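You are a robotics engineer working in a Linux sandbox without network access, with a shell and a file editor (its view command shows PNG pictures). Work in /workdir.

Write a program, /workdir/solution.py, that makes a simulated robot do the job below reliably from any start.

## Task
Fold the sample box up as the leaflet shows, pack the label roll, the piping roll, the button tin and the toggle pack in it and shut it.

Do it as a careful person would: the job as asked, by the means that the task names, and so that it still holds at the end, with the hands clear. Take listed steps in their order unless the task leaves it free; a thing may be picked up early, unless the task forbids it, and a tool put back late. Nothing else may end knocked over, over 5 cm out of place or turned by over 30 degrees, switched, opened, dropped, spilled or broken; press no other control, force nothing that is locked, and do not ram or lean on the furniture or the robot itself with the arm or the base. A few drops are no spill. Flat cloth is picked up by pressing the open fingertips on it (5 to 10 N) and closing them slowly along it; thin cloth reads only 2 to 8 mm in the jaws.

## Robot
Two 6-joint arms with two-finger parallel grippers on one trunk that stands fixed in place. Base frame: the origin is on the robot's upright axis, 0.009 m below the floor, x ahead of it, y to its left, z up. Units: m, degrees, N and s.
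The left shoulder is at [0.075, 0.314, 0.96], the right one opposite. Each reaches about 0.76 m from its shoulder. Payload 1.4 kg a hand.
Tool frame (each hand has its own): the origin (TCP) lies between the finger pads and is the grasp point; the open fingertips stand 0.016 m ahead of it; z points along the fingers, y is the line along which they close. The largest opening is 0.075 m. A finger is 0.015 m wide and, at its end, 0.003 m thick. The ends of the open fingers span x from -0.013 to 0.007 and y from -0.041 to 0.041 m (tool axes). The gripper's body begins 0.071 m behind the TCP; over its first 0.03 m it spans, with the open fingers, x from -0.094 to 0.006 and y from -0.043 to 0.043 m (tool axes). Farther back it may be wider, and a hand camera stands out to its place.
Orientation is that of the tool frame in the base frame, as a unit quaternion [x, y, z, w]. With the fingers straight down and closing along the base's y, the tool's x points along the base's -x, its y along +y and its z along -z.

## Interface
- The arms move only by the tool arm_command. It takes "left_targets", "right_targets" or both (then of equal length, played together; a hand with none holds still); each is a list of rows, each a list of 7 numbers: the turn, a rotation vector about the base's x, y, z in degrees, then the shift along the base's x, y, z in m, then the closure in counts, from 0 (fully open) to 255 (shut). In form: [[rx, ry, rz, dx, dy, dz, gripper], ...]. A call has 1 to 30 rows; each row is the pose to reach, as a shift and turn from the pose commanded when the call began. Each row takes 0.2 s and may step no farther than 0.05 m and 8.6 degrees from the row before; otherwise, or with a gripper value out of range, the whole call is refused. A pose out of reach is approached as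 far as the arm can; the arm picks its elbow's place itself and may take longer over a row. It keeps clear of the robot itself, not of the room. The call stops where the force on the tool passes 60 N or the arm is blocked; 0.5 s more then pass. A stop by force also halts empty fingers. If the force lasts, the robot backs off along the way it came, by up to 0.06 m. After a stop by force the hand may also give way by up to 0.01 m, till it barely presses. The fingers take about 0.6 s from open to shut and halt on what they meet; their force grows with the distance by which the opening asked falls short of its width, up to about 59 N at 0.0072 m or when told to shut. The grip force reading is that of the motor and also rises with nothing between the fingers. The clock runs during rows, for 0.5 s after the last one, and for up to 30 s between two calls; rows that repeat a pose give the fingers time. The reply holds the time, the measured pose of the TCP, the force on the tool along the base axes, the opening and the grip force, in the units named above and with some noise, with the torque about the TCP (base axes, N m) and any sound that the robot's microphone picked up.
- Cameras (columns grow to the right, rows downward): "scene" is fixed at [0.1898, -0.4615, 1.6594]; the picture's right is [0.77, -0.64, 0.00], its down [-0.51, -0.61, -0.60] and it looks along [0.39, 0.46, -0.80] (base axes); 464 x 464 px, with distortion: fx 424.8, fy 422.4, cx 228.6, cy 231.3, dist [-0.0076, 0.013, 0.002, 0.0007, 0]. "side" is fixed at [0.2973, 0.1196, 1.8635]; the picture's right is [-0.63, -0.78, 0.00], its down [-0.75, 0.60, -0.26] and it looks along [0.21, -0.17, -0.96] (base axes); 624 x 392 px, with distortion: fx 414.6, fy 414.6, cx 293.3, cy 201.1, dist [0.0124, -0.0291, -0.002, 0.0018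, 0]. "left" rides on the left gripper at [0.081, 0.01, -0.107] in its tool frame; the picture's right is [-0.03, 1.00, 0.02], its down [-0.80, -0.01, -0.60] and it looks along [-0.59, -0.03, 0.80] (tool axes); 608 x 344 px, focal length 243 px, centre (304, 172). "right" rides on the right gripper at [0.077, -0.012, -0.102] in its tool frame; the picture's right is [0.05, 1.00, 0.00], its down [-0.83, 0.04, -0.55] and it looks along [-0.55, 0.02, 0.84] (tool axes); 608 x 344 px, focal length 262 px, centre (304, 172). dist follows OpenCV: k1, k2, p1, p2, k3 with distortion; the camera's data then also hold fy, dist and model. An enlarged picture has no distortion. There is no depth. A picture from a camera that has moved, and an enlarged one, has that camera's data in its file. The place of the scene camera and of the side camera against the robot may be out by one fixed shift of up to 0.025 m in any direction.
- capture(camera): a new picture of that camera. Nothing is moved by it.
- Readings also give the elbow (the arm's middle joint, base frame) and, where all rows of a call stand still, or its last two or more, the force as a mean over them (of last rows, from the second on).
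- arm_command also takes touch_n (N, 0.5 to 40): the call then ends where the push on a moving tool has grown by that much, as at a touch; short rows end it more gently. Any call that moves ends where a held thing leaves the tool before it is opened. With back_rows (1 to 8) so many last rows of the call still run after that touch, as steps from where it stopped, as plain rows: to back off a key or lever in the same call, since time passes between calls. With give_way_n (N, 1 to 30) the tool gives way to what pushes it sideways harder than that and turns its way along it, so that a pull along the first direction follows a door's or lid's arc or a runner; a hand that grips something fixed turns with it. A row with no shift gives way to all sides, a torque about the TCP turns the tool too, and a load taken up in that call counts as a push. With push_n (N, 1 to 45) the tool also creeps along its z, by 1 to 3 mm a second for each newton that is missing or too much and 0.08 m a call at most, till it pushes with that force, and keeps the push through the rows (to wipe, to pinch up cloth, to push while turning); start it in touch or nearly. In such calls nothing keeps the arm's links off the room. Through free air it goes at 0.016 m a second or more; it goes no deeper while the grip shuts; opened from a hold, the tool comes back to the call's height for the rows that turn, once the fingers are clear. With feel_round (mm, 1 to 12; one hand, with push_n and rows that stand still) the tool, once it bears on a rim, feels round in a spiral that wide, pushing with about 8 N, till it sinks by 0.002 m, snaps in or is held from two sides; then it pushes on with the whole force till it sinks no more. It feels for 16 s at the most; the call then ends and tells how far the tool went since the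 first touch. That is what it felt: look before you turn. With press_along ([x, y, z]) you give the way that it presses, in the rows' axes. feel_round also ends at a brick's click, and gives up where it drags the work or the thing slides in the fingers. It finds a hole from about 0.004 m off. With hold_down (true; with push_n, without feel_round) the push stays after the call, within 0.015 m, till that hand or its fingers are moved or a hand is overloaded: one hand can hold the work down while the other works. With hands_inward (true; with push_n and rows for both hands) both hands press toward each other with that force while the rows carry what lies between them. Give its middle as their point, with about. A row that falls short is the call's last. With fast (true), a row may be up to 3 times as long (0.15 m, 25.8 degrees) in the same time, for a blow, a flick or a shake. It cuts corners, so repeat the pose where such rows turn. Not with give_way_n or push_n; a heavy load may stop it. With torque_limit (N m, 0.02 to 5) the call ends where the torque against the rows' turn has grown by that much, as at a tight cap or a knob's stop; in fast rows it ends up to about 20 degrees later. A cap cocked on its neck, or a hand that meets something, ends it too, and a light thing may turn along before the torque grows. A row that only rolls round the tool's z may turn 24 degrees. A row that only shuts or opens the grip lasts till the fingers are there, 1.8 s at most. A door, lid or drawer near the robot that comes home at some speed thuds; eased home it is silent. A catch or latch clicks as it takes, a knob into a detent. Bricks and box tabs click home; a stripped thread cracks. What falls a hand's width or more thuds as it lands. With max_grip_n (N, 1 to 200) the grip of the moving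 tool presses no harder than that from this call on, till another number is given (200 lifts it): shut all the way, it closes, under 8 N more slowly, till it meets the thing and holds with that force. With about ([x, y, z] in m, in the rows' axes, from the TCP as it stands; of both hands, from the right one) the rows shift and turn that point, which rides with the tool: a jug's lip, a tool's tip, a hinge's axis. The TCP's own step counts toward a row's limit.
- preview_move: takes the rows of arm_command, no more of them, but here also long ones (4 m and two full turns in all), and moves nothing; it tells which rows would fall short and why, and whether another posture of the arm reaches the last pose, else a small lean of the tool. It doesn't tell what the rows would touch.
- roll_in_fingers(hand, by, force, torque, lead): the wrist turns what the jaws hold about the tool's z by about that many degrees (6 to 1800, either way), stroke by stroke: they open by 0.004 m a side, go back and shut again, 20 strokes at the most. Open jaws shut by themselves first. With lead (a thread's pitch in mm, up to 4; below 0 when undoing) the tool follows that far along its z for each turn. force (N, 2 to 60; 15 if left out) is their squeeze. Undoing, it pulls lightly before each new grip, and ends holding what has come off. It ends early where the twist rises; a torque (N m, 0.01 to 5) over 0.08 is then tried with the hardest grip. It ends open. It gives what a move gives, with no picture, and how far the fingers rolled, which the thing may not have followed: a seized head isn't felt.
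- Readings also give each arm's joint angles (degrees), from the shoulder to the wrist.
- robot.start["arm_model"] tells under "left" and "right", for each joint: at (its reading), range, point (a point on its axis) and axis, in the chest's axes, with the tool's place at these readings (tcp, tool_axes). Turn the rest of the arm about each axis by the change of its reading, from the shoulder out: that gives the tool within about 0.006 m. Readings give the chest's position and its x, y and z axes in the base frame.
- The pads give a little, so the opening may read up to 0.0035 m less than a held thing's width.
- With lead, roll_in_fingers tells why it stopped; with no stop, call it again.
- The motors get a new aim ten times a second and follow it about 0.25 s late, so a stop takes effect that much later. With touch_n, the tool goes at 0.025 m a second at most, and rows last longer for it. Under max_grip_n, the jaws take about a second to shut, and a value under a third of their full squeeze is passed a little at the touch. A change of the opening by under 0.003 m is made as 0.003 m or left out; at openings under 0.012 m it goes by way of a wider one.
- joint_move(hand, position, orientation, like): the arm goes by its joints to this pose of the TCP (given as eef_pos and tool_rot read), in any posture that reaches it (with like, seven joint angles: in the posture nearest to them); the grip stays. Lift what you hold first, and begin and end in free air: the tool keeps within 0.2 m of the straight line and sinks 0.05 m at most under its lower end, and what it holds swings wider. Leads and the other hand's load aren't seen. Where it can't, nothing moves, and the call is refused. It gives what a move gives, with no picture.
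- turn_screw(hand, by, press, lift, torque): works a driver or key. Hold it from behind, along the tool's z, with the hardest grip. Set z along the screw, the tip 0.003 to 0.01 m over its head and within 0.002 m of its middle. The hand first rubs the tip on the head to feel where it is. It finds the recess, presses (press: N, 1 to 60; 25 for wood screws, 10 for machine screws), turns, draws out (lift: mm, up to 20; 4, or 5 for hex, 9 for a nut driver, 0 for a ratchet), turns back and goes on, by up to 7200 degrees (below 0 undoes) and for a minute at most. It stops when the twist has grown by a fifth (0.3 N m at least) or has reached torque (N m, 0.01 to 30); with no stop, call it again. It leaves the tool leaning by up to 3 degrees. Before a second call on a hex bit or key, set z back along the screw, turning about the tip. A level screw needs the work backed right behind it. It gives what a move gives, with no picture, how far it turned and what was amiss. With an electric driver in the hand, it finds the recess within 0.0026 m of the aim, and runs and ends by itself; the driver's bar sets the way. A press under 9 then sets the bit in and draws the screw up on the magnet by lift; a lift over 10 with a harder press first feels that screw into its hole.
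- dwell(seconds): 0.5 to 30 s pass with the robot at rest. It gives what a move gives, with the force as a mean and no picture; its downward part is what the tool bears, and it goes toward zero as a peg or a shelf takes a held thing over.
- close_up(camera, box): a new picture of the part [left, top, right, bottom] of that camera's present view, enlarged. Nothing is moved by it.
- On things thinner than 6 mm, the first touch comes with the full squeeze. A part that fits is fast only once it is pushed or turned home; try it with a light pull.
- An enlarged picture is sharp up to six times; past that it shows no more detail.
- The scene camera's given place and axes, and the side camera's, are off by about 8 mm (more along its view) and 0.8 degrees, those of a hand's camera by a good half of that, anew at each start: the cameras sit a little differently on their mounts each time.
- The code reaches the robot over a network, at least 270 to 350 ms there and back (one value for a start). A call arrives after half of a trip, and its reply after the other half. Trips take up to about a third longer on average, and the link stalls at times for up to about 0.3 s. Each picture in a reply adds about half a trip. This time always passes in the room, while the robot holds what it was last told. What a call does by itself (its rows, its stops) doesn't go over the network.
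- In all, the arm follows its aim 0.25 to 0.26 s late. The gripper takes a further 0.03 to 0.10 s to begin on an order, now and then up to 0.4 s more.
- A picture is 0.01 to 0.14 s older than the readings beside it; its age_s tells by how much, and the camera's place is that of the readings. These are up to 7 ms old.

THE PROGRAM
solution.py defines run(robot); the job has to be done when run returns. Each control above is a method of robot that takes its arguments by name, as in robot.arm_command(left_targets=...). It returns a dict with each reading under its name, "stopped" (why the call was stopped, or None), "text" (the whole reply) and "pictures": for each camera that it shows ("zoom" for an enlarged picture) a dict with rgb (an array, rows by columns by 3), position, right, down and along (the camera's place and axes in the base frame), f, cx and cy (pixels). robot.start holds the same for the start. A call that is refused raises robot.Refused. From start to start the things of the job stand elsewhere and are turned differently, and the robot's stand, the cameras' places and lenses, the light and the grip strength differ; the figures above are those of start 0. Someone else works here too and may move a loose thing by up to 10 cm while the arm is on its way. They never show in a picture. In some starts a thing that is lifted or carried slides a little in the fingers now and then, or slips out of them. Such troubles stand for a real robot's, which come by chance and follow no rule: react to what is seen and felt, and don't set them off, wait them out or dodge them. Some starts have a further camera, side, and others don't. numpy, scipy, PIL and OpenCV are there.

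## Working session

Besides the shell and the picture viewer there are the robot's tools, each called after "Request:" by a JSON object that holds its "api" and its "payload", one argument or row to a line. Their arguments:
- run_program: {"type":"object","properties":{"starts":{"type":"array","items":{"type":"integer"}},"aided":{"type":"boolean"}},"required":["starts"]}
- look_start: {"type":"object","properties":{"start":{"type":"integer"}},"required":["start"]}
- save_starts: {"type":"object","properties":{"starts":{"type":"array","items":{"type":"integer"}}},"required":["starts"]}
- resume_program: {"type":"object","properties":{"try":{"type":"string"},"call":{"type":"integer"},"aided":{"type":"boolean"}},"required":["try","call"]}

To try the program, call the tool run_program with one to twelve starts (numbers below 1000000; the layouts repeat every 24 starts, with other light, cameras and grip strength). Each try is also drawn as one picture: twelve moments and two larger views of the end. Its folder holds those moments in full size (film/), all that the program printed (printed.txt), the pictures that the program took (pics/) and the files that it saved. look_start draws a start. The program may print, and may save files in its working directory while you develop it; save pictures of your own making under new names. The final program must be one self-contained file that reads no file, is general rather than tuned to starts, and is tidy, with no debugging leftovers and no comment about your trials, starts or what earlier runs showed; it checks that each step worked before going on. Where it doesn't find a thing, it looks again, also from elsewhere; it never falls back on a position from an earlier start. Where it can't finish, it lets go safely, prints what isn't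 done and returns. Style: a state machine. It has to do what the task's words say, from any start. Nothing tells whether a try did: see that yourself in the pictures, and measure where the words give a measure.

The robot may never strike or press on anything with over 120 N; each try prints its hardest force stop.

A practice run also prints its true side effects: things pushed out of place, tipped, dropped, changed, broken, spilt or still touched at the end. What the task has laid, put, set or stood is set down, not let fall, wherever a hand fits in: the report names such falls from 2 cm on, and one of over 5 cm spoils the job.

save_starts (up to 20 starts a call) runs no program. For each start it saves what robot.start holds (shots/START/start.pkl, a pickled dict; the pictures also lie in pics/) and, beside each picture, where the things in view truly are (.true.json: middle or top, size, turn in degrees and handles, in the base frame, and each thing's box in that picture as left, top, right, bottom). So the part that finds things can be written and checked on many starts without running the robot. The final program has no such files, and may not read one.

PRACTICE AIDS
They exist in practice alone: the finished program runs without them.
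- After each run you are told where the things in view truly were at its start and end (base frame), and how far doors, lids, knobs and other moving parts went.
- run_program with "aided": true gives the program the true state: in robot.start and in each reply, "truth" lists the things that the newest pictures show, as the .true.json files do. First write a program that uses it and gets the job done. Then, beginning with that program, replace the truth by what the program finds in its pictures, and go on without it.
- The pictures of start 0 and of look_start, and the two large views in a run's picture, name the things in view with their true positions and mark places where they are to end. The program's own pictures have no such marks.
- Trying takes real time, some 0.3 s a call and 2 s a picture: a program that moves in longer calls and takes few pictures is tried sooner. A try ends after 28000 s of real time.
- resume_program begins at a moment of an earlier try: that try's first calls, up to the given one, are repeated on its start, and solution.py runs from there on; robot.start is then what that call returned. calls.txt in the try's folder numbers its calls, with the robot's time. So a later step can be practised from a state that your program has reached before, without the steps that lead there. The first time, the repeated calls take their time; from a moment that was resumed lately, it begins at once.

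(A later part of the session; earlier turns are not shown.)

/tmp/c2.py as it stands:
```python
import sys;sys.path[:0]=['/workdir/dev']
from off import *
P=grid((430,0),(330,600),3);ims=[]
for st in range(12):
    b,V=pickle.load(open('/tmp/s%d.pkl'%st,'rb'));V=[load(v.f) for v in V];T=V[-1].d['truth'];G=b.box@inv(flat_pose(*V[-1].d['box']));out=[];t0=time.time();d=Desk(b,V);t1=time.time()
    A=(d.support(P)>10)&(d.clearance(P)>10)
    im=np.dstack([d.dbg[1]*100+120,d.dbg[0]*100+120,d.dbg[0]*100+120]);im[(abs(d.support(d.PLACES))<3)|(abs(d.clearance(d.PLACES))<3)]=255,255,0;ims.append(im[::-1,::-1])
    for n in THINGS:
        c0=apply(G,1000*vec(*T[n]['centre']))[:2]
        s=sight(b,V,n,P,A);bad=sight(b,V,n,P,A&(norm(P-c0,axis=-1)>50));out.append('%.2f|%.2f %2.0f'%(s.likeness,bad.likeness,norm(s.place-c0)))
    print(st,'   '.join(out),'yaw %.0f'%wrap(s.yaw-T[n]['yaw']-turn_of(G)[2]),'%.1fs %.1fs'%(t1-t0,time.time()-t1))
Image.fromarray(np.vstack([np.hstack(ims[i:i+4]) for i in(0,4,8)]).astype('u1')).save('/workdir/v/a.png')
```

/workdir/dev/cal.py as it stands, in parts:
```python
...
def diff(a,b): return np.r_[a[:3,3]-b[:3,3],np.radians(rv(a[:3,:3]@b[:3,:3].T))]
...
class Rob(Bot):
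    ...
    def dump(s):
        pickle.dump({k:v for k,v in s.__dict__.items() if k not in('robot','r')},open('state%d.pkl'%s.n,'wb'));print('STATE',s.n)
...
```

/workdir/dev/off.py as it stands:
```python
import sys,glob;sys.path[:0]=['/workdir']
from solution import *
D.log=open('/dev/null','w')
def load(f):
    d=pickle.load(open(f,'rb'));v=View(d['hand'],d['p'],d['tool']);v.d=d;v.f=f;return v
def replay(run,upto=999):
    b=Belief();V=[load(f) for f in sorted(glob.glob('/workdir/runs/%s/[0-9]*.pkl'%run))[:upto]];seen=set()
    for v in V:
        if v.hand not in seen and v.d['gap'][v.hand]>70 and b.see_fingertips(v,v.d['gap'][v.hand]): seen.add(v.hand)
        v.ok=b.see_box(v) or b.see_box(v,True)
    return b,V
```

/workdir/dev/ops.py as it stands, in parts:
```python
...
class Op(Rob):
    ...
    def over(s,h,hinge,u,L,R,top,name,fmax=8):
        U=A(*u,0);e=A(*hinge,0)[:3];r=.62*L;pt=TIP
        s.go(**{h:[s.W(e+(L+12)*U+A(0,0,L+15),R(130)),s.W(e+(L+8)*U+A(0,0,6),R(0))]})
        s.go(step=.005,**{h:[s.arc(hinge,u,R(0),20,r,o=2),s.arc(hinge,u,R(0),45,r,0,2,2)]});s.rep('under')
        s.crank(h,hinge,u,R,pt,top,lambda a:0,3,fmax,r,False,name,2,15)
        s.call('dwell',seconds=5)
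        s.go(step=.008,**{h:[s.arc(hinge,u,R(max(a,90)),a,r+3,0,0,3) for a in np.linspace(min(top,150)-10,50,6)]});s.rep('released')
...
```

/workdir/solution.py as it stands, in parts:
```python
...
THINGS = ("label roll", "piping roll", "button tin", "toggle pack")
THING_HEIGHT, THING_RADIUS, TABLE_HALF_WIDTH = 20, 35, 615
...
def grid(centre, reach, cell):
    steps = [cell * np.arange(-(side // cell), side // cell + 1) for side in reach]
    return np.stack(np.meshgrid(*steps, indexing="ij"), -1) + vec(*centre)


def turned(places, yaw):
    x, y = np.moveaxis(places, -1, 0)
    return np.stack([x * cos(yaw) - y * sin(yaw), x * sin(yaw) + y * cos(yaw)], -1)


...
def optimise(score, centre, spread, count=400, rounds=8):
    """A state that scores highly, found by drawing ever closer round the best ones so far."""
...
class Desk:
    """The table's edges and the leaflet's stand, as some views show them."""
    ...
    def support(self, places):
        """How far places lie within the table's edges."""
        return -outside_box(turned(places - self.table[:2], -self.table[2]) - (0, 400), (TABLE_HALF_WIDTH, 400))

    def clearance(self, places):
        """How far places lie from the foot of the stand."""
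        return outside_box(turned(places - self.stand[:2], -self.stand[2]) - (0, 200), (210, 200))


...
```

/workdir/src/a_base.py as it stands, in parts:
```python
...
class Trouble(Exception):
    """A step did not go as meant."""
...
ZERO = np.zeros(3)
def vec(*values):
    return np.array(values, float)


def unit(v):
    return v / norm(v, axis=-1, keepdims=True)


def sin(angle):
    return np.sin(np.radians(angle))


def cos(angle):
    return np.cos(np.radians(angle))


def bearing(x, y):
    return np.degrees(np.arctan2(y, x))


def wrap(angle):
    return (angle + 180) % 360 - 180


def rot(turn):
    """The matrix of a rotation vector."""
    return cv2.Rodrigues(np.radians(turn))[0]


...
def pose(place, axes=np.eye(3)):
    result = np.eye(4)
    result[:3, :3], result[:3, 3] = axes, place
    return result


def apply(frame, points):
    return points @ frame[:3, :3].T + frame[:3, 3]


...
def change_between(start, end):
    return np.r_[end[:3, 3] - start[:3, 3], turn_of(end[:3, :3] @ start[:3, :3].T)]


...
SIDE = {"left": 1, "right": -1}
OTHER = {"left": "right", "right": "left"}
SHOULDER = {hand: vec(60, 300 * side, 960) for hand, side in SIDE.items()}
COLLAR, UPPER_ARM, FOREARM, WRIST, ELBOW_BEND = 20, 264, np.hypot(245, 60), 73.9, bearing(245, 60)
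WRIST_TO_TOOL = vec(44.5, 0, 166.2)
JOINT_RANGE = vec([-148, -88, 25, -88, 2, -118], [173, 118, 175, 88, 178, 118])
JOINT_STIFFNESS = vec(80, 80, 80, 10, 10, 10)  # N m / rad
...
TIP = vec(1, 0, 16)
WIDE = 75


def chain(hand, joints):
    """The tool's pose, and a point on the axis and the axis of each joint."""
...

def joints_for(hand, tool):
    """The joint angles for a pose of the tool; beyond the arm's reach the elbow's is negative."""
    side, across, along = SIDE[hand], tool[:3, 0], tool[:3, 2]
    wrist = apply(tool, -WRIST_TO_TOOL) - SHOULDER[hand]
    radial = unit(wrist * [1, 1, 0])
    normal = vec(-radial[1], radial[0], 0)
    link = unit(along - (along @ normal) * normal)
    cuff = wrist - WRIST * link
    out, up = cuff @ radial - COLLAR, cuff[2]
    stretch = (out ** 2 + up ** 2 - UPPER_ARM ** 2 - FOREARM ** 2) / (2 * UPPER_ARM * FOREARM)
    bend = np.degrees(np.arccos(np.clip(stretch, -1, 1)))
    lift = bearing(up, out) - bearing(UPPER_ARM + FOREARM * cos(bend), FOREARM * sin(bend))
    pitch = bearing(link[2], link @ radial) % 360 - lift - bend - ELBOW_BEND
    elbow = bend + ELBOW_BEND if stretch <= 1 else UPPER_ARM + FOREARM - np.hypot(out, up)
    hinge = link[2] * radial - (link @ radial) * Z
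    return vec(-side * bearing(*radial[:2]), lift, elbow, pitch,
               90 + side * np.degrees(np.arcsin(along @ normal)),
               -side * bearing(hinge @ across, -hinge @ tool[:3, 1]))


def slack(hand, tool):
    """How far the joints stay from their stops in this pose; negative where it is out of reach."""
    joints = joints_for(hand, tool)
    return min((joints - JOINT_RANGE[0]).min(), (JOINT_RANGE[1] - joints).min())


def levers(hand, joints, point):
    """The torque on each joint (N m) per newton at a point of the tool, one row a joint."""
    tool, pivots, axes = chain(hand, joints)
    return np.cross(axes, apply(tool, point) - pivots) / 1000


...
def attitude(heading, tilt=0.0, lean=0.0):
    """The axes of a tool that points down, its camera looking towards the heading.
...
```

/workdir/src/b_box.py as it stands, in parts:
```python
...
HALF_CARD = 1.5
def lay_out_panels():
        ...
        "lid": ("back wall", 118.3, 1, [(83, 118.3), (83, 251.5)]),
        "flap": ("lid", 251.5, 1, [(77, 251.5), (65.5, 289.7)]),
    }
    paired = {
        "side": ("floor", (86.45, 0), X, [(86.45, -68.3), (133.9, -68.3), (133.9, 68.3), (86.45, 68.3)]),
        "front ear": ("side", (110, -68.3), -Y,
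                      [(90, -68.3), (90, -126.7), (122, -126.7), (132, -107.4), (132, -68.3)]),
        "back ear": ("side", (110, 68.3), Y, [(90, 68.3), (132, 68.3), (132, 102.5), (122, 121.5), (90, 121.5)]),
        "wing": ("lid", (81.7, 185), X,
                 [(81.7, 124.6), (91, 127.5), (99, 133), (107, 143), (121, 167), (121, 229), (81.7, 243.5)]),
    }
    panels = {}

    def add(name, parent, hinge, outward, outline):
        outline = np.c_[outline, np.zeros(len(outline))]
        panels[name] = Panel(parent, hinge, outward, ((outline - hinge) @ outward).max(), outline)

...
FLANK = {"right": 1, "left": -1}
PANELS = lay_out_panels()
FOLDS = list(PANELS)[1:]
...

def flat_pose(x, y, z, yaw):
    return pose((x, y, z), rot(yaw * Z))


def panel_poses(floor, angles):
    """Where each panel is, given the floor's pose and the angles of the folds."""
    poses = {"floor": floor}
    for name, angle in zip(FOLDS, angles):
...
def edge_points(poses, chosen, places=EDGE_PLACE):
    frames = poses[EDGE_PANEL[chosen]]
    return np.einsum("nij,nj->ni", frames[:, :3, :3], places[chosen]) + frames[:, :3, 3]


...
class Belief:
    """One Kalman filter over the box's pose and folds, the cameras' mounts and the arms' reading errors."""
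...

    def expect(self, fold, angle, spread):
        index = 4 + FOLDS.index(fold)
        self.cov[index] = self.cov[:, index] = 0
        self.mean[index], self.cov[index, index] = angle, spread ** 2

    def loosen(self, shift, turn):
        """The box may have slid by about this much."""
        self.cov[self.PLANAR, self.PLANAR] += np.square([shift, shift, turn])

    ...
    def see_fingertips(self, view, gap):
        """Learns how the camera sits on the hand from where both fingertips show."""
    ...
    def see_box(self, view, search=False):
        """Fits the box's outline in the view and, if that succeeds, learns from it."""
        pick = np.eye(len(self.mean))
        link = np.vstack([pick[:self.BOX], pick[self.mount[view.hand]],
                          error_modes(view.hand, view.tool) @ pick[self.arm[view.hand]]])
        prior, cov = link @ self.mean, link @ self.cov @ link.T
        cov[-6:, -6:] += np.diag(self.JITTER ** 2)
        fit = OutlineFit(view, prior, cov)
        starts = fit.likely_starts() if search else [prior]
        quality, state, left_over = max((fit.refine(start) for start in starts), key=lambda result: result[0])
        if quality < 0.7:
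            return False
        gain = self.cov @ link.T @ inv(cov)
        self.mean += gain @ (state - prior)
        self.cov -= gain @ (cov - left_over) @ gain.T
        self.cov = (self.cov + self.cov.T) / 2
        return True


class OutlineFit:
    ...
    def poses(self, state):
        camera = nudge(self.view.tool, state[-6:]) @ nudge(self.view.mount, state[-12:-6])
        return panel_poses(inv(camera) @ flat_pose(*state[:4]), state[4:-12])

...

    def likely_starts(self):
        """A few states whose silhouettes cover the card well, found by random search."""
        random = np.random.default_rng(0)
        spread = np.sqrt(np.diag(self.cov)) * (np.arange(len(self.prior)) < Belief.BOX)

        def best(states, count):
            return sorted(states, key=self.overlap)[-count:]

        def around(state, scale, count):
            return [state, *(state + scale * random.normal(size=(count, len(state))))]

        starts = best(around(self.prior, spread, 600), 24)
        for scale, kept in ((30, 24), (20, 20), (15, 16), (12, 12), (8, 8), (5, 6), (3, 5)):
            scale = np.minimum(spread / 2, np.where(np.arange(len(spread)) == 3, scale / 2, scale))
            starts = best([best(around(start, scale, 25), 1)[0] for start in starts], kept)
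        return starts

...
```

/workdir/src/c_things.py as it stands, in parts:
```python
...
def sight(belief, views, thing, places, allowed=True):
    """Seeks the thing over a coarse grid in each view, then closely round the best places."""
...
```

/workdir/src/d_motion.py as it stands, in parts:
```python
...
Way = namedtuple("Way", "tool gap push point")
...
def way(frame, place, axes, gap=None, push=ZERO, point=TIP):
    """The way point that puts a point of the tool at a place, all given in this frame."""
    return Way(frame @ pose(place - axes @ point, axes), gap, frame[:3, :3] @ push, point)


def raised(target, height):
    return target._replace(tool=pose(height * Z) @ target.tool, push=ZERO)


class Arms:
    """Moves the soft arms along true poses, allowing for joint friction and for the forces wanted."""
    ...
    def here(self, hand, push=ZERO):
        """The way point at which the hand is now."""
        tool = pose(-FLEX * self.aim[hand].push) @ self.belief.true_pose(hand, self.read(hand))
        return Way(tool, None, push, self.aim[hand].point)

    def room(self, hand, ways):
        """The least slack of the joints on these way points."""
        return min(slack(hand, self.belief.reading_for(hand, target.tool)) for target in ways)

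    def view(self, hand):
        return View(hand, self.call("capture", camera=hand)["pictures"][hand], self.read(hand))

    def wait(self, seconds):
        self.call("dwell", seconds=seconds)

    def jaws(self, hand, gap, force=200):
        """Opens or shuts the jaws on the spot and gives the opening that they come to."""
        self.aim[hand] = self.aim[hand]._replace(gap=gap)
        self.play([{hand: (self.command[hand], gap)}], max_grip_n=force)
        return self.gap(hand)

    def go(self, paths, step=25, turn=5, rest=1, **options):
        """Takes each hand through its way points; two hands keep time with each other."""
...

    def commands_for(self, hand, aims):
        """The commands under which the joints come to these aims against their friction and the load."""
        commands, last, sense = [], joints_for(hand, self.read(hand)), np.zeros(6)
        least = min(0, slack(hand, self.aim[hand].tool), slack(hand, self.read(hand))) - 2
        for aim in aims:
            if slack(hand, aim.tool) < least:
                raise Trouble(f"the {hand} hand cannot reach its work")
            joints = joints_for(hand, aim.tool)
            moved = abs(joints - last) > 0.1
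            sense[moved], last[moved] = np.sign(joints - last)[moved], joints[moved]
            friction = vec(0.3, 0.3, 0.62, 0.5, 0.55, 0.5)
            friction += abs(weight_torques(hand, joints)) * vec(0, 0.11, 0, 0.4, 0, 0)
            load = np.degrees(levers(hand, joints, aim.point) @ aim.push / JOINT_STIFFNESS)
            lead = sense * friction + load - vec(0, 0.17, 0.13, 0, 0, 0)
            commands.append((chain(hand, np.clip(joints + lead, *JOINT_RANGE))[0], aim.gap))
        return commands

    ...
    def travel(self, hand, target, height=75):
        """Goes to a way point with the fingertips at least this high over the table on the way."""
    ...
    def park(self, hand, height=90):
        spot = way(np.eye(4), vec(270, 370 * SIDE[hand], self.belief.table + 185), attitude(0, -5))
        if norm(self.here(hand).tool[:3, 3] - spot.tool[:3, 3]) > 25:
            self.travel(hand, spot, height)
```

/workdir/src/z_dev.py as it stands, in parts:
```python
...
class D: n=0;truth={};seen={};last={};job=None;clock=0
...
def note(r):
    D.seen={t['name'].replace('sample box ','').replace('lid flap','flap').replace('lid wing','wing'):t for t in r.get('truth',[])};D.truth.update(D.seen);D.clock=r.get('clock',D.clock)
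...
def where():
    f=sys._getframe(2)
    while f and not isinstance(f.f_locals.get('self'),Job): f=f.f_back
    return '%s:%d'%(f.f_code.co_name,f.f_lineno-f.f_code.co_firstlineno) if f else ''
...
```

View /workdir/v/a.png

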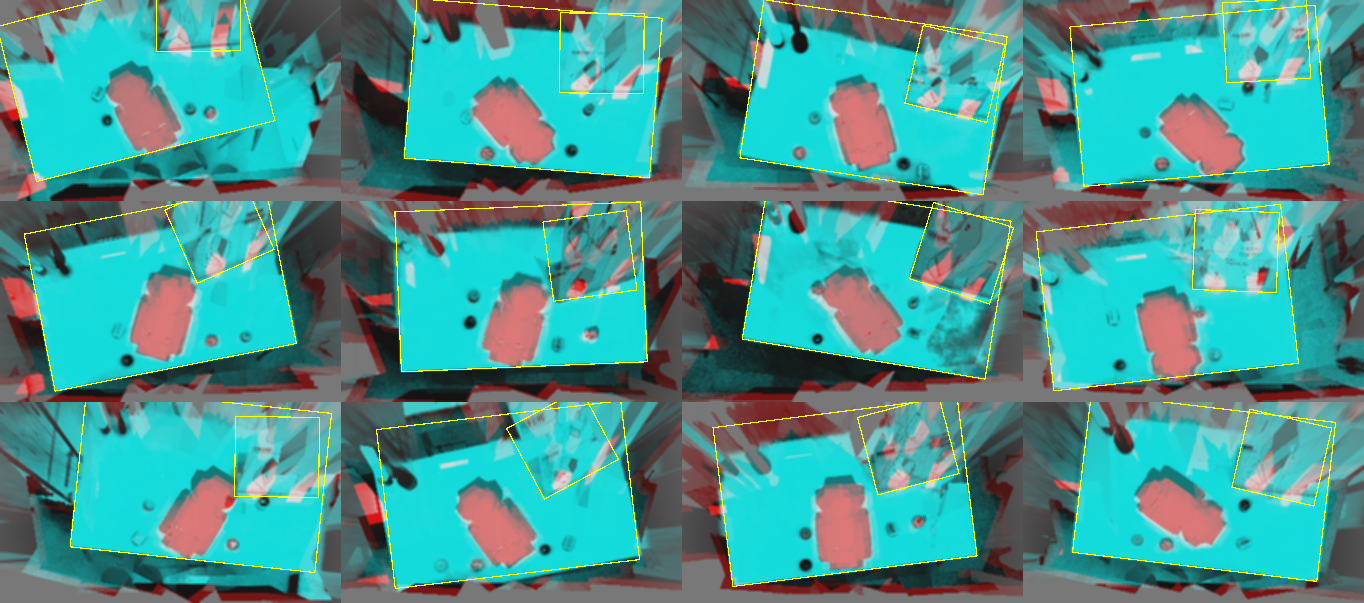

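```bash
cd /workdir && sed -i '/self.dbg=/d' src/c_things.py
for r in 033 034 035 036 040 042 045 046 047; do d=$(ls -d runs/${r}_* | head -1); echo "== $d"; sed -n '/^def run/,$p' $d/solution.py | cut -c1-330; done; tail -n 12 runs/033*/log.txt | cut -c1-170;  tail -n 8 runs/035*/log.txt | cut -c1-170; tail -n 16 runs/047*/log.txt | cut -c1-170
```

```text
== runs/033_start2
def run(robot):
    sys.stdout=open('log.txt','w',1)
    b=Op.load(robot,'032_start2/state221');way=b.fway();h='right'
    b.track(7,right=[way(90,t) for t in (45,60,75)]);b.rep()
    R=ori('left',4,38,0);b.go(left=[b.here('left'),b.W([-25,0,20],R),b.W([-40,10,70],R),b.W([-110,20,70],R)]);b.rep('left away');b.dump()
    b.track(8,tag='top',right=[way(90,t) for t in np.arange(90,151,15)]);b.dump()
    b.track(8,tag='top',right=[way(90,t) for t in (160,170,180)]);b.dump()
    print(b.r['right_finger_gap'],b.r['right_finger_force']);b.cap('left','l1')
    b.jaws(h,0,max_grip_n=30);b.rep('squeezed');print(b.r['right_finger_gap']);b.cap('left','l2');b.dump()
== runs/034_start2
def run(robot):
    sys.stdout=open('log.txt','w',1)
    b=Op.load(robot,'033_start2/state236');h='right'
    print([k for k in b.r])
    R=ori('left',4,38,0);b.travel(left=b.W([-35,-66,65],R,0));b.rep()
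    b.go(step=.005,left=[b.W([-35,-66,50],R),b.W([-35,-66,50],R,F=(0,0,-4))]);b.rep()
    for F in(10,20,30): b.go(left=b.here('left',F=(0,0,-F)));b.rep()
    b.jaws(h,0,max_grip_n=10);b.rep('light')
    b.go(right=b.here(h));b.jaws(h,40,max_grip_n=200);b.rep('open')
    b.go(left=[b.here('left'),b.here('left',40)]);b.rep('off')
    b.go(right=b.here(h,70));b.rep('up');b.cap('right','l1');b.dump()
== runs/035_start2
def run(robot):
    sys.stdout=open('log.txt','w',1)
    b=Op.load(robot,'033_start2/state236');h='right'
    R=ori('left',4,65,0);b.go(left=[b.W([-120,-40,65],R,0),b.W([-65,-66,62],R,0)]);b.rep()
    b.go(step=.005,left=[b.W([-65,-66,50],R),b.W([-65,-66,50],R,F=(0,0,-4))]);b.rep()
    for F in(8,14): b.go(left=b.here('left',F=(0,0,-F)));b.rep()
    b.jaws(h,0,max_grip_n=10);b.rep('light')
    b.go(right=b.here(h));b.rep();b.jaws(h,40,max_grip_n=200);b.rep('open')
    b.go(left=[b.here('left'),b.W([-120,-66,62],R,0)]);b.rep('off')
    b.go(right=b.here(h,70));b.rep('up');b.cap('right','l1');b.dump()
== runs/036_start2
def run(robot):
    sys.stdout=open('log.txt','w',1)
    b=Op.load(robot,'035_start2/state246');h='right'
    b.park('left');b.sync();b.slide(h,(0,0),(0,315),0,0);b.dump()
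    b.sync(pose([0,.19,0]));b.travel(right=b.W([150,0,90],ori(h,15,10),0));b.cap(h)
    b.side(h,81.7,39.3,168,' lid wing',12);b.dump();b.cap(h,'l1')
== runs/040_start2
def run(robot):
    sys.stdout=open('log.txt','w',1)
    b=Op.load(robot,'037_start2/state361');b.resync('left');b.resync('right')
    b.back();b.dump();b.cap('scene','l1');b.shut();b.cap('right','l2');b.cap('left','l3')
== runs/042_start2
def run(robot):
    sys.stdout=open('log.txt','w',1)
    s=Op.load(robot,'037_start2/state345');s.resync('left');h='left'
    s.over(h,(-86.5,0),(-1,0),38.2,lambda a:ori(h,5,np.interp(a,[60,130],[45,15])),125,'lid flap');s.park('left','right');s.resync('right');s.dump()
    s.back();s.dump();s.cap('scene','l1');s.shut();s.cap('right','l2');s.cap('scene','l3')
== runs/045_start2
def run(robot):
    sys.stdout=open('log.txt','w',1)
    s=Op.load(robot,'042_start2/state360');s.sync(pose([0,0,0],rz(-90)));h='left'
    R=ori('right',5,42);s.travel(right=s.W([68,0,60],R,0));s.go(step=.005,right=s.W([68,0,49],R,F=(0,0,-3)));s.go(right=s.here('right',F=(0,0,-15)))
    for f in(-1,1):
        w=lambda a,gap,dz=0:s.W(A(-68.25,f*86.5,25+dz)+(35 if f>0 else 27)*A(-cs(a)[0],-f*cs(a)[1],0),rz(f*(a-90))@ori(h,0),gap)
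        s.travel(left=w(78,30));s.go(left=[w(78,5)]*3+[w(a,5) for a in np.linspace(78,158,8)],hold=20);s.rep('ear')
        s.go(left=[w(a,5) for a in np.linspace(150,88,5)]+[w(88,30),w(88,30),w(88,30,45)]);s.rep('rel')
    s.go(right=[s.here('right'),s.here('right',30)]);s.travel(left=s.W([-250,0,80],ori(h,10)));s.dump()
    s.back0();s.dump();s.shut(35);s.cap('right','l2');s.cap('scene','l3');print(s.truth['lid flap'])
== runs/046_start2
def run(robot):
    sys.stdout=open('log.txt','w',1)
    s=Op.load(robot,'045_start2/state410');s.sync();R=ori('right',5,55);s.extra={h:np.zeros(3) for h in HANDS}
    s.go(left=s.lway(90,60,35)._replace(F=s.B[:3,:3]@A(1,0,-2)));s.rep()
    s.go(right=[s.W([100,0,45],R),s.W([95,0,120],R)]);s.rep();s.sync();l=s.truth['lid']['now']+s.truth['back wall']['now']-90
    s.go(step=.006,right=[s.tway(l,74,off=15),s.tway(l,74),s.tway(l+4,74,F=(-.5,0,-.5))]);s.rep('on flap')
    L=ori('left',5,45);s.go(left=[s.here('left'),s.W([-70,0,85],L),s.W([-95,0,50],L),s.W([-90,0,33],L),s.W([-75,0,33],L)]);s.rep('behind');s.dump()
    st=s.W([-75,0,33],L,0)
    P=[(l+5,82),(l+6,90),(l+7,98),(68,104),(72,104),(75,104),(78,102),(80,100)]
    s.track(10,tag='t',right=[s.tway(*p) for p in P],left=[st]*len(P));s.dump()
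    s.go(right=[s.here('right'),s.W([85,0,65],R),s.W([70,0,105],R)],left=st);s.rep('off flap');R=ori('right',5,35)
    s.go(step=.008,right=[s.W([45,0,100],R),s.W([50,0,49],R,F=(0,0,-3))]);s.rep('down')
    s.go(right=s.here('right',F=(0,0,-10)),hold=15);s.rep();s.go(left=[s.here('left'),s.W([-120,0,60],L)]);s.rep()
    s.go(right=[s.here('right'),s.here('right',70)],hold=15);s.rep();s.call('dwell',seconds=20);s.rep();s.dump()
== runs/047_start2
def run(robot):
    sys.stdout=open('log.txt','w',1)
    s=Op.load(robot,'045_start2/state410');s.sync();R=ori('right',5,55);s.extra['right']*=0
    s.go(right=[s.W([100,0,45],R),s.W([95,0,100],R)]);s.rep()
    P=[(62,74,15),(66,74,8),(67,76,3.5),(68,85,3.5),(69,95,3.5),(70,104,3.5),(73,104,3.5),(76,104,3.5),(78,102,3.5)]
    s.track(8,tag='t',right=[s.tway(l,f,14,o) for l,f,o in P],left=[s.lway(90,l,35) for l,f,o in P]);s.dump()
    s.go(right=[s.here('right'),s.W([85,0,70],R),s.W([70,0,105],R)]);s.rep('off flap');R=ori('right',5,35)
    s.go(step=.008,right=[s.W([45,0,100],R),s.W([50,0,49],R,F=(0,0,-3))]);s.rep('down')
    s.go(right=s.here('right',F=(0,0,-10)),hold=15);s.rep();s.go(left=[s.here('left'),s.here('left',70)]);s.rep();s.dump()
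    s.go(right=[s.here('right'),s.here('right',70)],hold=15);s.rep();s.call('dwell',seconds=20);s.rep();s.dump()
[229] top3 [ 40 -40  25] | fw=91 iw=49 ls=90 rs=90 wt=98 | box [0 0 0] 0 0 | l [-113.9   18.7   66. ] F[1 0 0] | r [ 39.1 -41.3  16.1] F[ 1  0 -6]
[230] top4 [ 40 -47  20] | iw=56 lfe=90 rfe=90 | box [0 0 0] -0 0 | l [-113.9   18.7   66. ] F[1 0 0] | r [ 37.8 -45.2  15.7] F[ 1  0 -6]
STATE 230
  # 231 stopped in row 2 (right hand): the held thing left the tool; the commanded pose is now the []
[231] top0 [ 40 -52  17] | fw=89 iw=77 ls=89 rs=89 wt=86 | box [1 2 0] -0 0 | l [-113.9   18.7   66.1] F[1 0 0] | r [ 39.5 -49.7  17.4] F[ 0  0 -2]
[232] top1 [ 40 -57  15] | iw=83 wt=82 | box [1 2 0] -0 0 | l [-113.8   18.8   66.3] F[1 0 0] | r [ 39.1 -53.9  16.1] F[ 1  0 -6]
[233] top2 [ 40 -63  14] | fw=90 iw=103 wt=70 | box [1 2 0] -0 0 | l [-113.8   18.8   66.3] F[1 0 0] | r [ 37.8 -59.   16.5] F[ 1  0 -8]
STATE 233
0.0122 26.5
[235] squeezed | iw=108 | box [1 3 0] -0 0 | l [-113.8   18.8   66.3] F[1 0 0] | r [ 37.9 -60.   16.3] F[ 1  0 -7]
0.0099
STATE 236
[240]  |  | box [0 3 1] -0 1 | r [ 37.9 -60.5  16.2] F[ 1  0 -8]
[241] light |  | box [0 3 2] -0 1 | r [ 38.3 -60.4  16.2] F[ 1  0 -8]
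[242]  |  | box [0 3 1] -0 1 | r [ 38.3 -59.2  17.8] F[ 0  0 -1]
  # 243 None ['heard: click, click']
[243] open | iw=98 wt=81 | box [0 2 0] -0 0 | r [ 38.3 -59.2  17.8] F[ 0  0 -1]
[244] off |  | box [-3  1  0] -1 0 | l [-124.2  -64.9   60.5] F[1 0 1] | r [ 38.3 -59.2  17.8] F[ 0  0 -1]
[245] up |  | box [-3  1  0] -1 0 | l [-123.8  -66.6   60.8] F[1 0 1] | r [ 37.2 -57.4  90.4] F[ 0  0 -1]
STATE 246
[414] t2 [-41   0  63] |  | box [0 0 0] -0 0 | l [-40.3   0.6  64.4] F[ 3  1 -4] | r [63.   1.4 91.5] F[-2  1  1]
[415] t3 [-41   0  63] | l=65 lf=80 | box [0 0 0] -0 0 | l [-39.4   0.2  62.4] F[ 2  1 -3] | r [62.6  1.1 85.7] F[-3  0  0]
[416] t4 [-40   0  62] | l=68 lf=86 | box [0 0 0] -0 0 | l [-40.4   0.3  62.7] F[ 2  0 -3] | r [60.5  1.1 80.9] F[-3  0 -1]
[417] t5 [-40   0  62] | bw=89 l=73 lf=89 | box [0 0 0] -0 0 | l [-38.8   0.   59.1] F[ 2  0 -3] | r [58.   1.4 79.3] F[-3  0  0]
[418] t6 [-39   0  60] |  | box [0 0 0] -0 0 | l [-39.3  -0.   58.8] F[ 2  0 -3] | r [60.6 -0.3 70.5] F[-4  1 -1]
[419] t7 [-39   0  58] | l=75 lf=93 | box [0 0 0] -0 0 | l [-39.8  -0.1  58.3] F[ 2  0 -3] | r [60.7  0.4 63.2] F[-4  1  0]
[420] t8 [-38   0  57] | l=80 lf=95 | box [0 0 0] -0 0 | l [-38.1   0.1  55.5] F[ 2  0 -3] | r [60.8 -0.3 58.8] F[-3  0  0]
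STATE 420
[421] off flap |  | box [0 0 0] -0 0 | l [-37.6   0.2  55.4] F[ 2  0 -3] | r [ 71.7   1.  103.3] F[0 0 1]
[422] down | lbe=92 l=93 lf=87 | box [0 0 0] 0 0 | l [-37.2  -1.1  49.3] F[1 0 0] | r [54.3 -2.9 43.3] F[ 0  0 -1]
[423]  |  | box [0 0 0] 0 0 | l [-37.2  -1.1  49.3] F[1 0 0] | r [55.4 -3.4 41.2] F[ 0  0 -9]
[424]  |  | box [0 0 0] 0 0 | l [-37.7  -0.2 121.8] F[0 0 0] | r [55.3 -3.4 41.2] F[ 0  0 -9]
STATE 424
[425]  | bw=87 lbe=90 | box [1 0 0] -0 0 | l [-38.3  -1.1 121.5] F[0 0 0] | r [ 57.1  -2.9 110.8] F[0 0 1]
[426]  |  | box [1 0 0] -0 0 | l [-38.3  -1.1 121.5] F[0 0 0] | r [ 57.1  -2.9 110.8] F[0 0 1]
STATE 426
```

```bash
cd /workdir && python3 - <<'E'
s=open('src/a_base.py').read()
i=s.index('def joints_for');j=s.index('def levers')
s=s[:i]+'''def joints_for(hand, tool):
    """The joint angles for one or many poses of the tool; beyond the arm's reach the elbow's is negative."""
    side, (across, closing, along, place) = SIDE[hand], np.moveaxis(tool[..., :3, :], -1, 0)
    wrist = place - tool[..., :3, :3] @ WRIST_TO_TOOL - SHOULDER[hand]
    radial = unit(wrist * [1, 1, 0])
    normal = radial[..., [1, 0, 2]] * [-1, 1, 0]
    link = unit(along - dot(along, normal)[..., None] * normal)
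    cuff = wrist - WRIST * link
    out, up = dot(cuff, radial) - COLLAR, cuff @ Z
    stretch = (out ** 2 + up ** 2 - UPPER_ARM ** 2 - FOREARM ** 2) / (2 * UPPER_ARM * FOREARM)
    bend = np.degrees(np.arccos(np.clip(stretch, -1, 1)))
    lift = bearing(up, out) - bearing(UPPER_ARM + FOREARM * cos(bend), FOREARM * sin(bend))
    pitch = bearing(link @ Z, dot(link, radial)) % 360 - lift - bend - ELBOW_BEND
    elbow = np.where(stretch <= 1, bend + ELBOW_BEND, UPPER_ARM + FOREARM - np.hypot(out, up))
    hinge = link[..., 2:] * radial - dot(link, radial)[..., None] * Z
    return np.stack([-side * bearing(radial @ X, radial @ Y), lift, elbow, pitch,
                     90 + side * np.degrees(np.arcsin(dot(along, normal))),
                     -side * bearing(dot(hinge, across), -dot(hinge, closing))], -1)


def slack(hand, tool):
    """How far the joints stay from their stops; negative where a pose is out of reach."""
    joints = joints_for(hand, tool)
    return np.minimum(joints - JOINT_RANGE[0], JOINT_RANGE[1] - joints).min(-1)


'''+s[j:]
s=s.replace('''def sin(angle):''','''def dot(a, b):
    return (a * b).sum(-1)


def sin(angle):''',1)
s=s.replace('''def apply(frame, points):''','''def flat_pose(x, y, z, yaw):
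    """One or many level poses."""
    rows = cos(yaw), -sin(yaw), 0, x, sin(yaw), cos(yaw), 0, y, 0, 0, 1, z, 0, 0, 0, 1
    return np.stack(np.broadcast_arrays(*rows), -1).reshape(*np.shape(x), 4, 4)


def apply(frame, points):''',1)
s=s.replace("WIDE = 75\n","""WIDE = 75
HAND_CORNERS = vec(*[(x, side * y, z) for x, y, z in [(0, 41, 16), (-95, 45, -55), (100, 22, -110), (-45, 40, -200)]
                     for side in (1, -1)])
""")
open('src/a_base.py','w').write(s)

s=open('src/b_box.py').read()
s=s.replace('''def flat_pose(x, y, z, yaw):
    return pose((x, y, z), rot(yaw * Z))


''','').replace('(81.7, 185)','(81.7, 192)')
s=s.replace("""        starts = fit.likely_starts() if search else [prior]
""","""        starts = fit.likely_starts() if search else fit.fold_starts()
""")
s=s.replace('''    def likely_starts(self):''','''    def fold_starts(self):
        """The prior, and the same with other angles of the folds that are in doubt."""
        spread = np.sqrt(np.diag(self.cov))
        spread[:4] = spread[Belief.BOX:] = spread[spread < 6] = 0
        return [self.prior + step * spread for step in ((0, -1, 1, -2, -3) if spread.any() else (0,))]

    def likely_starts(self):''')
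s=s.replace('''    def expect(self, fold''','''    def doubt(self, fold):
        return np.sqrt(np.diag(self.cov)[4 + FOLDS.index(fold)])

    def expect(self, fold''')
open('src/b_box.py','w').write(s)

s=open('src/d_motion.py').read()
i=s.index('    def room(');j=s.index('    def view(')
s=s[:i]+s[j:]
s=s.replace('''    def commands_for(''','''    def follow(self, paths, limit):
        """Goes through way points against a load, of up to limit, that it learns from how the hands lag."""
        for targets in zip(*paths.values()):
            pushed = {}
            for hand, target in zip(paths, targets):
                aim, read = self.aim[hand], self.read(hand)
                arms = levers(hand, joints_for(hand, read), aim.point)
                give = 1000 * arms.T @ (arms / JOINT_STIFFNESS[:, None])
                push = aim.push + 0.7 * np.linalg.solve(give, apply(aim.tool, aim.point) - apply(read, aim.point))
                pushed[hand] = [target._replace(push=push * limit / max(limit, norm(push)))]
            self.go(pushed, step=6)

    def commands_for(''')
open('src/d_motion.py','w').write(s)
E
cat > src/e_job.py <<'E'
# ----------------------------------------------------------------------------------- handling things

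BASE = np.eye(4)
LID_AWAY, LID_LEFT = vec(410, 30, -90), vec(390, -50, 0)  # where the box is best worked on: x, y, yaw
WORK_CENTRE, WORK_RADIUS = vec(430, 40), 350
EASY = 5


class Bench:
    """Looks at the table, and moves the box and the things to where the hands can work on them."""

    def __init__(self, robot):
        self.belief = Belief()
        self.arms = Arms(robot, self.belief)
        self.desk, self.things, self.calibrated = None, {}, set()

    def view(self, hand):
        view = self.arms.view(hand)
        if hand not in self.calibrated and self.arms.gap(hand) > 70:
            if self.belief.see_fingertips(view, self.arms.gap(hand)):
                self.calibrated.add(hand)
        return view

    def view_from(self, hand, x, y, height, heading, tilt, lean=0):
        """A view from a place that is given for the left hand, and mirrored for the right one."""
        side = SIDE[hand]
        self.arms.travel(hand, way(BASE, vec(x, side * y, self.belief.table + height),
                                   attitude(side * heading, tilt, side * lean), 0 if hand in self.calibrated else WIDE))
        return self.view(hand)

    def look_round(self):
        """Finds the box, the table's edges, the leaflet's stand and the things."""
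        arms, belief, views, found = self.arms, self.belief, [], 0
        for hand in sorted(SIDE, key=lambda hand: -SIDE[hand] * arms.read(hand)[1, 3]):
            arms.park(hand)
        for hand in SIDE:
            for spot in ((290, 130, 190, -15, -8), (400, 150, 110, -30, 20, -30), (370, 80, 110, 0, 25, 25)):
                views.append(self.view_from(hand, *spot))
                found += found and belief.see_box(views[-1]) or belief.see_box(views[-1], search=True)
            for spot in ((410, 280, 170, -90, -15), (350, 200, 170, 65, -10), (270, 370, 185, 0, -12)):
                views.append(self.view_from(hand, *spot))
                found += found and belief.see_box(views[-1])
        if found < 6:
            self.belief = arms.belief = Belief()
            self.calibrated.clear()
            raise Trouble("the box is not to be seen")
        self.desk = Desk(belief, views)
        places = grid((430, 0), (330, 600), 3)
        allowed = np.minimum(self.desk.support(places), self.desk.clearance(places)) > 10
        self.things = {thing: sight(belief, views, thing, places, allowed) for thing in THINGS}

    def look(self, hand):
        """Finds the box from where the hand is."""
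        view = self.view(hand)
        if self.belief.see_box(view):
            return
        self.belief.loosen(40, 12)
        if not self.belief.see_box(view, search=True):
            raise Trouble("the box is not where it was")

    def hover(self, hand, target, height):
        """Takes the hand over a way point, with the other one out of its way, and looks from there."""
        self.arms.park(OTHER[hand])
        self.arms.travel(hand, raised(target, height))
        self.look(hand)

    def ease(self, hand, tools):
        """The hand's room in these poses: degrees to a joint's stop, or as much for 3 mm to an obstacle."""
        corners = HAND_CORNERS @ np.swapaxes(tools[..., :2, :3], -1, -2) + tools[..., None, :2, 3]
        free = np.min([self.desk.clearance(corners), corners[..., 0] - 85,
                       norm(corners - SHOULDER[hand][:2], axis=-1) - 85], (0, -1))
        return np.minimum(slack(hand, tools), free / 3)

    def ease_of(self, needs, boxes=None):
        """The least room of the hands on their way points, which are given in the box frame."""
        boxes = self.belief.box if boxes is None else boxes
        return np.min([self.ease(hand, boxes @ target.tool) for hand, targets in needs.items() for target in targets], 0)

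    def crowding(self, states):
        """By how much the box, at each x, y and yaw, comes too near to other things or to the table's edge."""
        outline = edge_points(panel_poses(BASE, self.belief.mean[4:]), slice(None, None, 10))[:, :2]
        places = states[..., None, :2] + turned(outline, states[..., 2:])
        free = np.min([self.desk.clearance(places), places[..., 0] - 90,
                       *(norm(places - thing.place, axis=-1) - THING_RADIUS for thing in self.things.values())], (0, -1))
        return np.maximum(0, 25 - free) + np.maximum(0, 50 - self.desk.support(states[..., :2]))

    def boxes_at(self, states):
        return flat_pose(states[..., 0], states[..., 1], self.belief.mean[2], states[..., 2])

    def bring(self, needs, usual):
        """Moves the box, unless the hands can reach these way points where it is. Tells whether they can."""
        def comfort(states):
            boxes = self.boxes_at(states)
            pressed = [(boxes @ target.tool @ pose(target.point))[..., :2, 3]
                       for targets in needs.values() for target in targets if target.push[2] < 0]
            room = np.min([self.ease_of(needs, boxes), *(self.desk.support(place) / 3 for place in pressed)], 0)
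            return np.minimum(room, 14) - self.crowding(states) / 2

        goal = optimise(lambda states: comfort(states) - norm((states - usual) / [60, 60, 20], axis=-1),
                        usual, vec(110, 150, 40), 150)
        now = self.belief.mean[Belief.PLANAR]
        if comfort(now) > min(EASY, comfort(goal) - 3) and abs(wrap(now[2] - usual[2])) < 50:
            return True
        self.carry(self.route(now, goal))
        return False

    def route(self, start, goal):
        """The states through which the box gets to the goal, swerving round what is in its way."""
        parts = np.linspace(0, 1, 17)[:, None]

        def routes(swerves, end):
            return start + parts * (end - start) + swerves[..., None, :] * np.sqrt(4 * parts * (1 - parts))

        def merit(states):
            astray = np.maximum(0, norm(states[..., :2] - WORK_CENTRE, axis=-1) - 100).sum(-1)
            return -self.crowding(states).sum(-1) - (norm(np.diff(states, axis=-2), axis=-1).sum(-1) + astray) / 10

        turn = wrap(goal[2] - start[2])
        ends = [vec(*goal[:2], start[2] + by) for by in (turn - 360, turn, turn + 360) if abs(by) < 220]
        return max((routes(optimise(lambda swerves: merit(routes(swerves, end)), ZERO, vec(100, 150, 20), 30), end)
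                    for end in ends), key=merit)

    def carry(self, route):
        """Slides the box by one of its raised sides, as far along the route as one grip allows."""
        arms, belief, boxes, options = self.arms, self.belief, self.boxes_at(route), []
        for hand, flank, heading, tilt in product(SIDE, FLANK, (90, -90), (-12, 0, 12, 25)):
            if belief.angle(flank + " side") > 55:
                grip = way(BASE, vec(87 * FLANK[flank], 0, 20), attitude(heading, tilt))
                room = np.minimum.accumulate(self.ease(hand, boxes @ grip.tool))
                count = np.count_nonzero(room > EASY)
                options.append((count, room[count - 1] - abs(tilt) / 3, hand, flank + " side", grip))
        count, _, hand, side, grip = max(options, key=lambda option: option[:2], default=[0] * 5)
        if count < 2:
            raise Trouble("the box cannot be moved")

        def at(box, gap=None, push=ZERO):
            return Way(box @ grip.tool, gap, push, TIP)

        self.hover(hand, at(belief.box, WIDE), 50)
        arms.go({hand: [at(belief.box)]}, step=12)
        if not 1 < arms.jaws(hand, 0, 25) < 7:
            raise Trouble(f"the {side} is not between the fingers")
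        belief.mean[Belief.PLANAR] = route[count - 1]
        belief.loosen(8, 4)
        belief.expect(side, belief.angle(side), 3)
        arms.go({hand: [at(box, push=-Z) for box in boxes[:count]]}, step=15)
        arms.jaws(hand, WIDE)
        self.hover(hand, at(belief.box), 70)


# ----------------------------------------------------------------------------------------- the job

ROLL = 30


def crease_way(box, fold, facing, tilt, inset, roll, gap=WIDE, press=0):
    """One fingertip stands inset from the fold's crease; the other lies outward of it, lifted by the roll."""
    panel = PANELS[fold]
    frame = box @ pose(panel.hinge, rot(bearing(*panel.outward[:2]) * Z))
    return way(frame, vec(-inset, -16 * facing * abs(panel.outward[1]), HALF_CARD),
               attitude(90 * facing, tilt, -facing * roll), gap, -press * Z, vec(4, facing * gap / 2, 16))


def crease_needs(fold, hand, facing, tilt):
    return {hand: [crease_way(BASE, fold, facing, tilt, inset, roll, press=1) for inset, roll in ((20, -4), (50, ROLL))]}


class Job(Bench):
    """The state machine: each state does one piece of the work, or sees that it is done, and names the next."""

    def survey(self):
        self.look_round()
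        return "fold_sides"

    def fold_sides(self):
        """fold up the sides"""
        return "fold_sides" if self.crease_any(("right side", "left side"), 79, 146, LID_AWAY) else None

    def crease_any(self, folds, enough, furthest, usual):
        """Works on one of these folds that does not yet rest at enough degrees. Tells whether there was one."""
        belief = self.belief
        folds = [fold for fold in folds if belief.angle(fold) < enough]
        if not folds:
            return False

        def merit(option, boxes=None):
            return min(self.ease_of(crease_needs(*option), boxes), 14) - abs(option[3] - 8) / 5

        options = list(product(folds, SIDE, (1, -1), (8, 0, 16, 24)))
        best = max(options, key=lambda option: merit(option) + belief.angle(option[0]) / 10 * (merit(option) > 0))
        if merit(best) < EASY - 2 and max(belief.angle(flank + " side") for flank in FLANK) > 55:
            best = max(options, key=lambda option: merit(option, self.boxes_at(usual)))
            if not self.bring(crease_needs(*best), usual):
                return True
        self.crease(*best, furthest)
        return True

    def crease(self, fold, hand, facing, tilt, furthest):
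        """Bends a panel further up: one finger pins its neighbour down, the other takes its edge and rolls over."""
        arms, belief = self.arms, self.belief
        length = PANELS[fold].length

        def at(roll, gap=WIDE, press=24):
            return crease_way(belief.box, fold, facing, tilt, inset, roll, gap, press)

        inset = 35
        above = raised(at(0), 65)
        if norm(change_between(arms.here(hand).tool, above.tool)) > 15:
            self.hover(hand, above, 0)
        angle = belief.angle(fold)
        upright = angle > 52
        tip_over = upright and furthest > 95 + ROLL
        inset = min(67 - length * cos(angle), 0.72 * length * sin(furthest - ROLL) / sin(ROLL) if tip_over else 35)
        arms.go({hand: [raised(at(-1), length * sin(angle) + 12)]})
        arms.go({hand: [at(-1, press=0), at(-1, press=4), at(-4)]}, step=6)
        gap = arms.jaws(hand, 0, 11 if angle < 10 else 8)
        height = length if upright else length * sin(angle)
        rolls = np.linspace(0, ROLL, 8)
        gaps = inset * cos(rolls) + np.sqrt(np.maximum(0, length ** 2 - (height + inset * sin(rolls)) ** 2))
        belief.loosen(4, 2)
        belief.expect(fold, 0.58 * furthest if upright else 1.3 * angle + 20, 10)
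        arms.go({hand: [at(*step)._replace(gap=0) for step in zip(rolls, gaps)]}, turn=3)
        if tip_over:
            tight = (gap - HALF_CARD) * sin(furthest) / sin(furthest - ROLL) + HALF_CARD
            arms.aim[hand] = arms.aim[hand]._replace(gap=arms.gap(hand) - 1)
            arms.go({hand: [at(ROLL, step) for step in np.linspace(arms.gap(hand), tight, 6)[1:]]}, max_grip_n=25)
        arms.wait(5)
        arms.aim[hand] = arms.aim[hand]._replace(gap=arms.gap(hand))
        opening = [at(ROLL, step, 20) for step in np.linspace(arms.gap(hand), WIDE, 6)]
        arms.go({hand: [*opening, at(ROLL - 4, press=0), raised(at(10), 25), above]}, max_grip_n=200)
        self.look(hand)


E
python3 - <<'E'
s=open('/workdir/src/z_dev.py').read()
s=s[:s.index('def run(robot)')].replace("isinstance(f.f_locals.get('self'),Job)","isinstance(f.f_locals.get('self'),Bench)")
s+='''class Un(pickle.Unpickler):
    def find_class(s,m,n): return globals()[n] if n in('Job','Belief','Arms','Desk','Way','Sighting') else super().find_class(m,n)
def plain(o):
    if isinstance(o,(Job,Belief,Arms,Desk)): return ('obj',type(o).__name__,{k:plain(v) for k,v in o.__dict__.items() if k!='robot' and not(k=='belief' and isinstance(o,Arms))})
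    if isinstance(o,(Way,Sighting)): return ('nt',type(o).__name__,list(o))
    if type(o) is dict: return {k:plain(v) for k,v in o.items()}
    return o
def rich(o):
    if type(o) is tuple and len(o)==3 and type(o[0]) is str and o[0]=='obj': r=object.__new__(globals()[o[1]]);r.__dict__.update(rich(o[2]));return r
    if type(o) is tuple and len(o)==3 and type(o[0]) is str and o[0]=='nt': return globals()[o[1]](*o[2])
    if type(o) is dict: return {k:rich(v) for k,v in o.items()}
    return o
def run(robot):
    import traceback
    D.log=open('log.txt','w',1);cfg=dict(CFG);state='survey';job=Job(robot)
    if robot.start['clock']>0:
        j,state,D.n,D.truth,D.last=pickle.load(open('/workdir/runs/'+cfg['resume'],'rb'));j=rich(j);job.arms.__dict__.update(j.__dict__.pop('arms').__dict__);job.__dict__.update(j.__dict__);job.arms.belief=job.belief;job.arms.reply=robot.start;state=cfg.get('state',state)
    note(robot.start);D.job=job;fails=0
    for tick in range(cfg.get('ticks',150)):
        pickle.dump((plain(job),state,D.n,D.truth,D.last),open('state%d'%D.n,'wb'));print('==',state,D.n,'t%.0f'%D.clock,file=D.log)
        if state is None or state==cfg.get('until'): break
        try: state=getattr(job,state)()
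        except Trouble as e:
            print('TROUBLE',e,file=D.log);fails+=1
            if fails>cfg.get('fails',0): break
            job.back_off()
        except Exception: traceback.print_exc(file=D.log);break
    else: pickle.dump((plain(job),state,D.n,D.truth,D.last),open('state%d'%D.n,'wb'));print('== end',state,D.n,file=D.log)
'''
s=s.replace(s[s.index('class Un('):s.index('def plain')],'')
open('/workdir/src/z_dev.py','w').write(s)
E
cat > build <<'E'
#!/bin/sh
# ./build final | ./build "dict-args e.g. resume='054_start2/state26',ticks=3,until='x',fails=0,state='y'"
cd /workdir; cat src/[a-e]_*.py > solution.py; [ "$1" = final ] || { cat src/z_dev.py; echo "CFG=dict($1)"; } >> solution.py; python3 -m py_compile solution.py
E
./build; cat > /tmp/f.py <<'E'
import sys;sys.path[:0]=['/workdir/dev']
from off import *
def job(st):
    b,V=pickle.load(open('/tmp/s%d.pkl'%st,'rb'));V=[load(v.f) for v in V];j=object.__new__(Job);j.belief=b;j.desk=Desk(b,V);j.things={};return j
if __name__=='__main__':
  for st in range(12):
    j=job(st);o=[]
    for f in('right side','left side'):
        e,op=max((min(j.ease_of(crease_needs(f,*op)),14)-abs(op[2]-8)/5,op) for op in product(SIDE,(1,-1),(8,0,16,24)));o.append('%.0f %s'%(e,op))
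    print(st,j.belief.mean[:4],*o)
E
python3 /tmp/f.py
```

```text
0 [463.4 114.  750.  -62. ] 11 ('left', 1, 24) 12 ('left', -1, 16)
1 [ 490.4   19.5  742.  -230. ] 12 ('right', -1, 16) 11 ('right', 1, 24)
2 [384.  -63.3 738.6 -74. ] 14 ('right', 1, 8) 14 ('right', -1, 8)
3 [411.   -4.8 736.6 135.6] 14 ('right', -1, 8) 14 ('right', 1, 8)
4 [ 437.1   46.5  732.4 -105.3] 14 ('left', 1, 8) 14 ('left', -1, 8)
5 [404.6 -10.7 740.9 254.4] 12 ('right', 1, 16) 14 ('left', -1, 8)
6 [467.1 -80.7 741.4 -53.6] 14 ('right', 1, 8) 14 ('right', -1, 8)
7 [ 442.3  133.   734.7 -255.9] 14 ('left', -1, 8) 14 ('left', 1, 8)
8 [ 454.1 -114.3  741.1  237.9] 12 ('right', 1, 16) 11 ('right', -1, 24)
9 [406.3  48.  749.1 -54.5] 14 ('right', 1, 8) 12 ('right', -1, 16)
10 [389.9  44.5 731.8 -85. ] 14 ('left', 1, 8) 14 ('left', -1, 8)
11 [560.  109.4 741.6 145.1] -75 ('left', 1, 0) -128 ('right', 1, 24)
```

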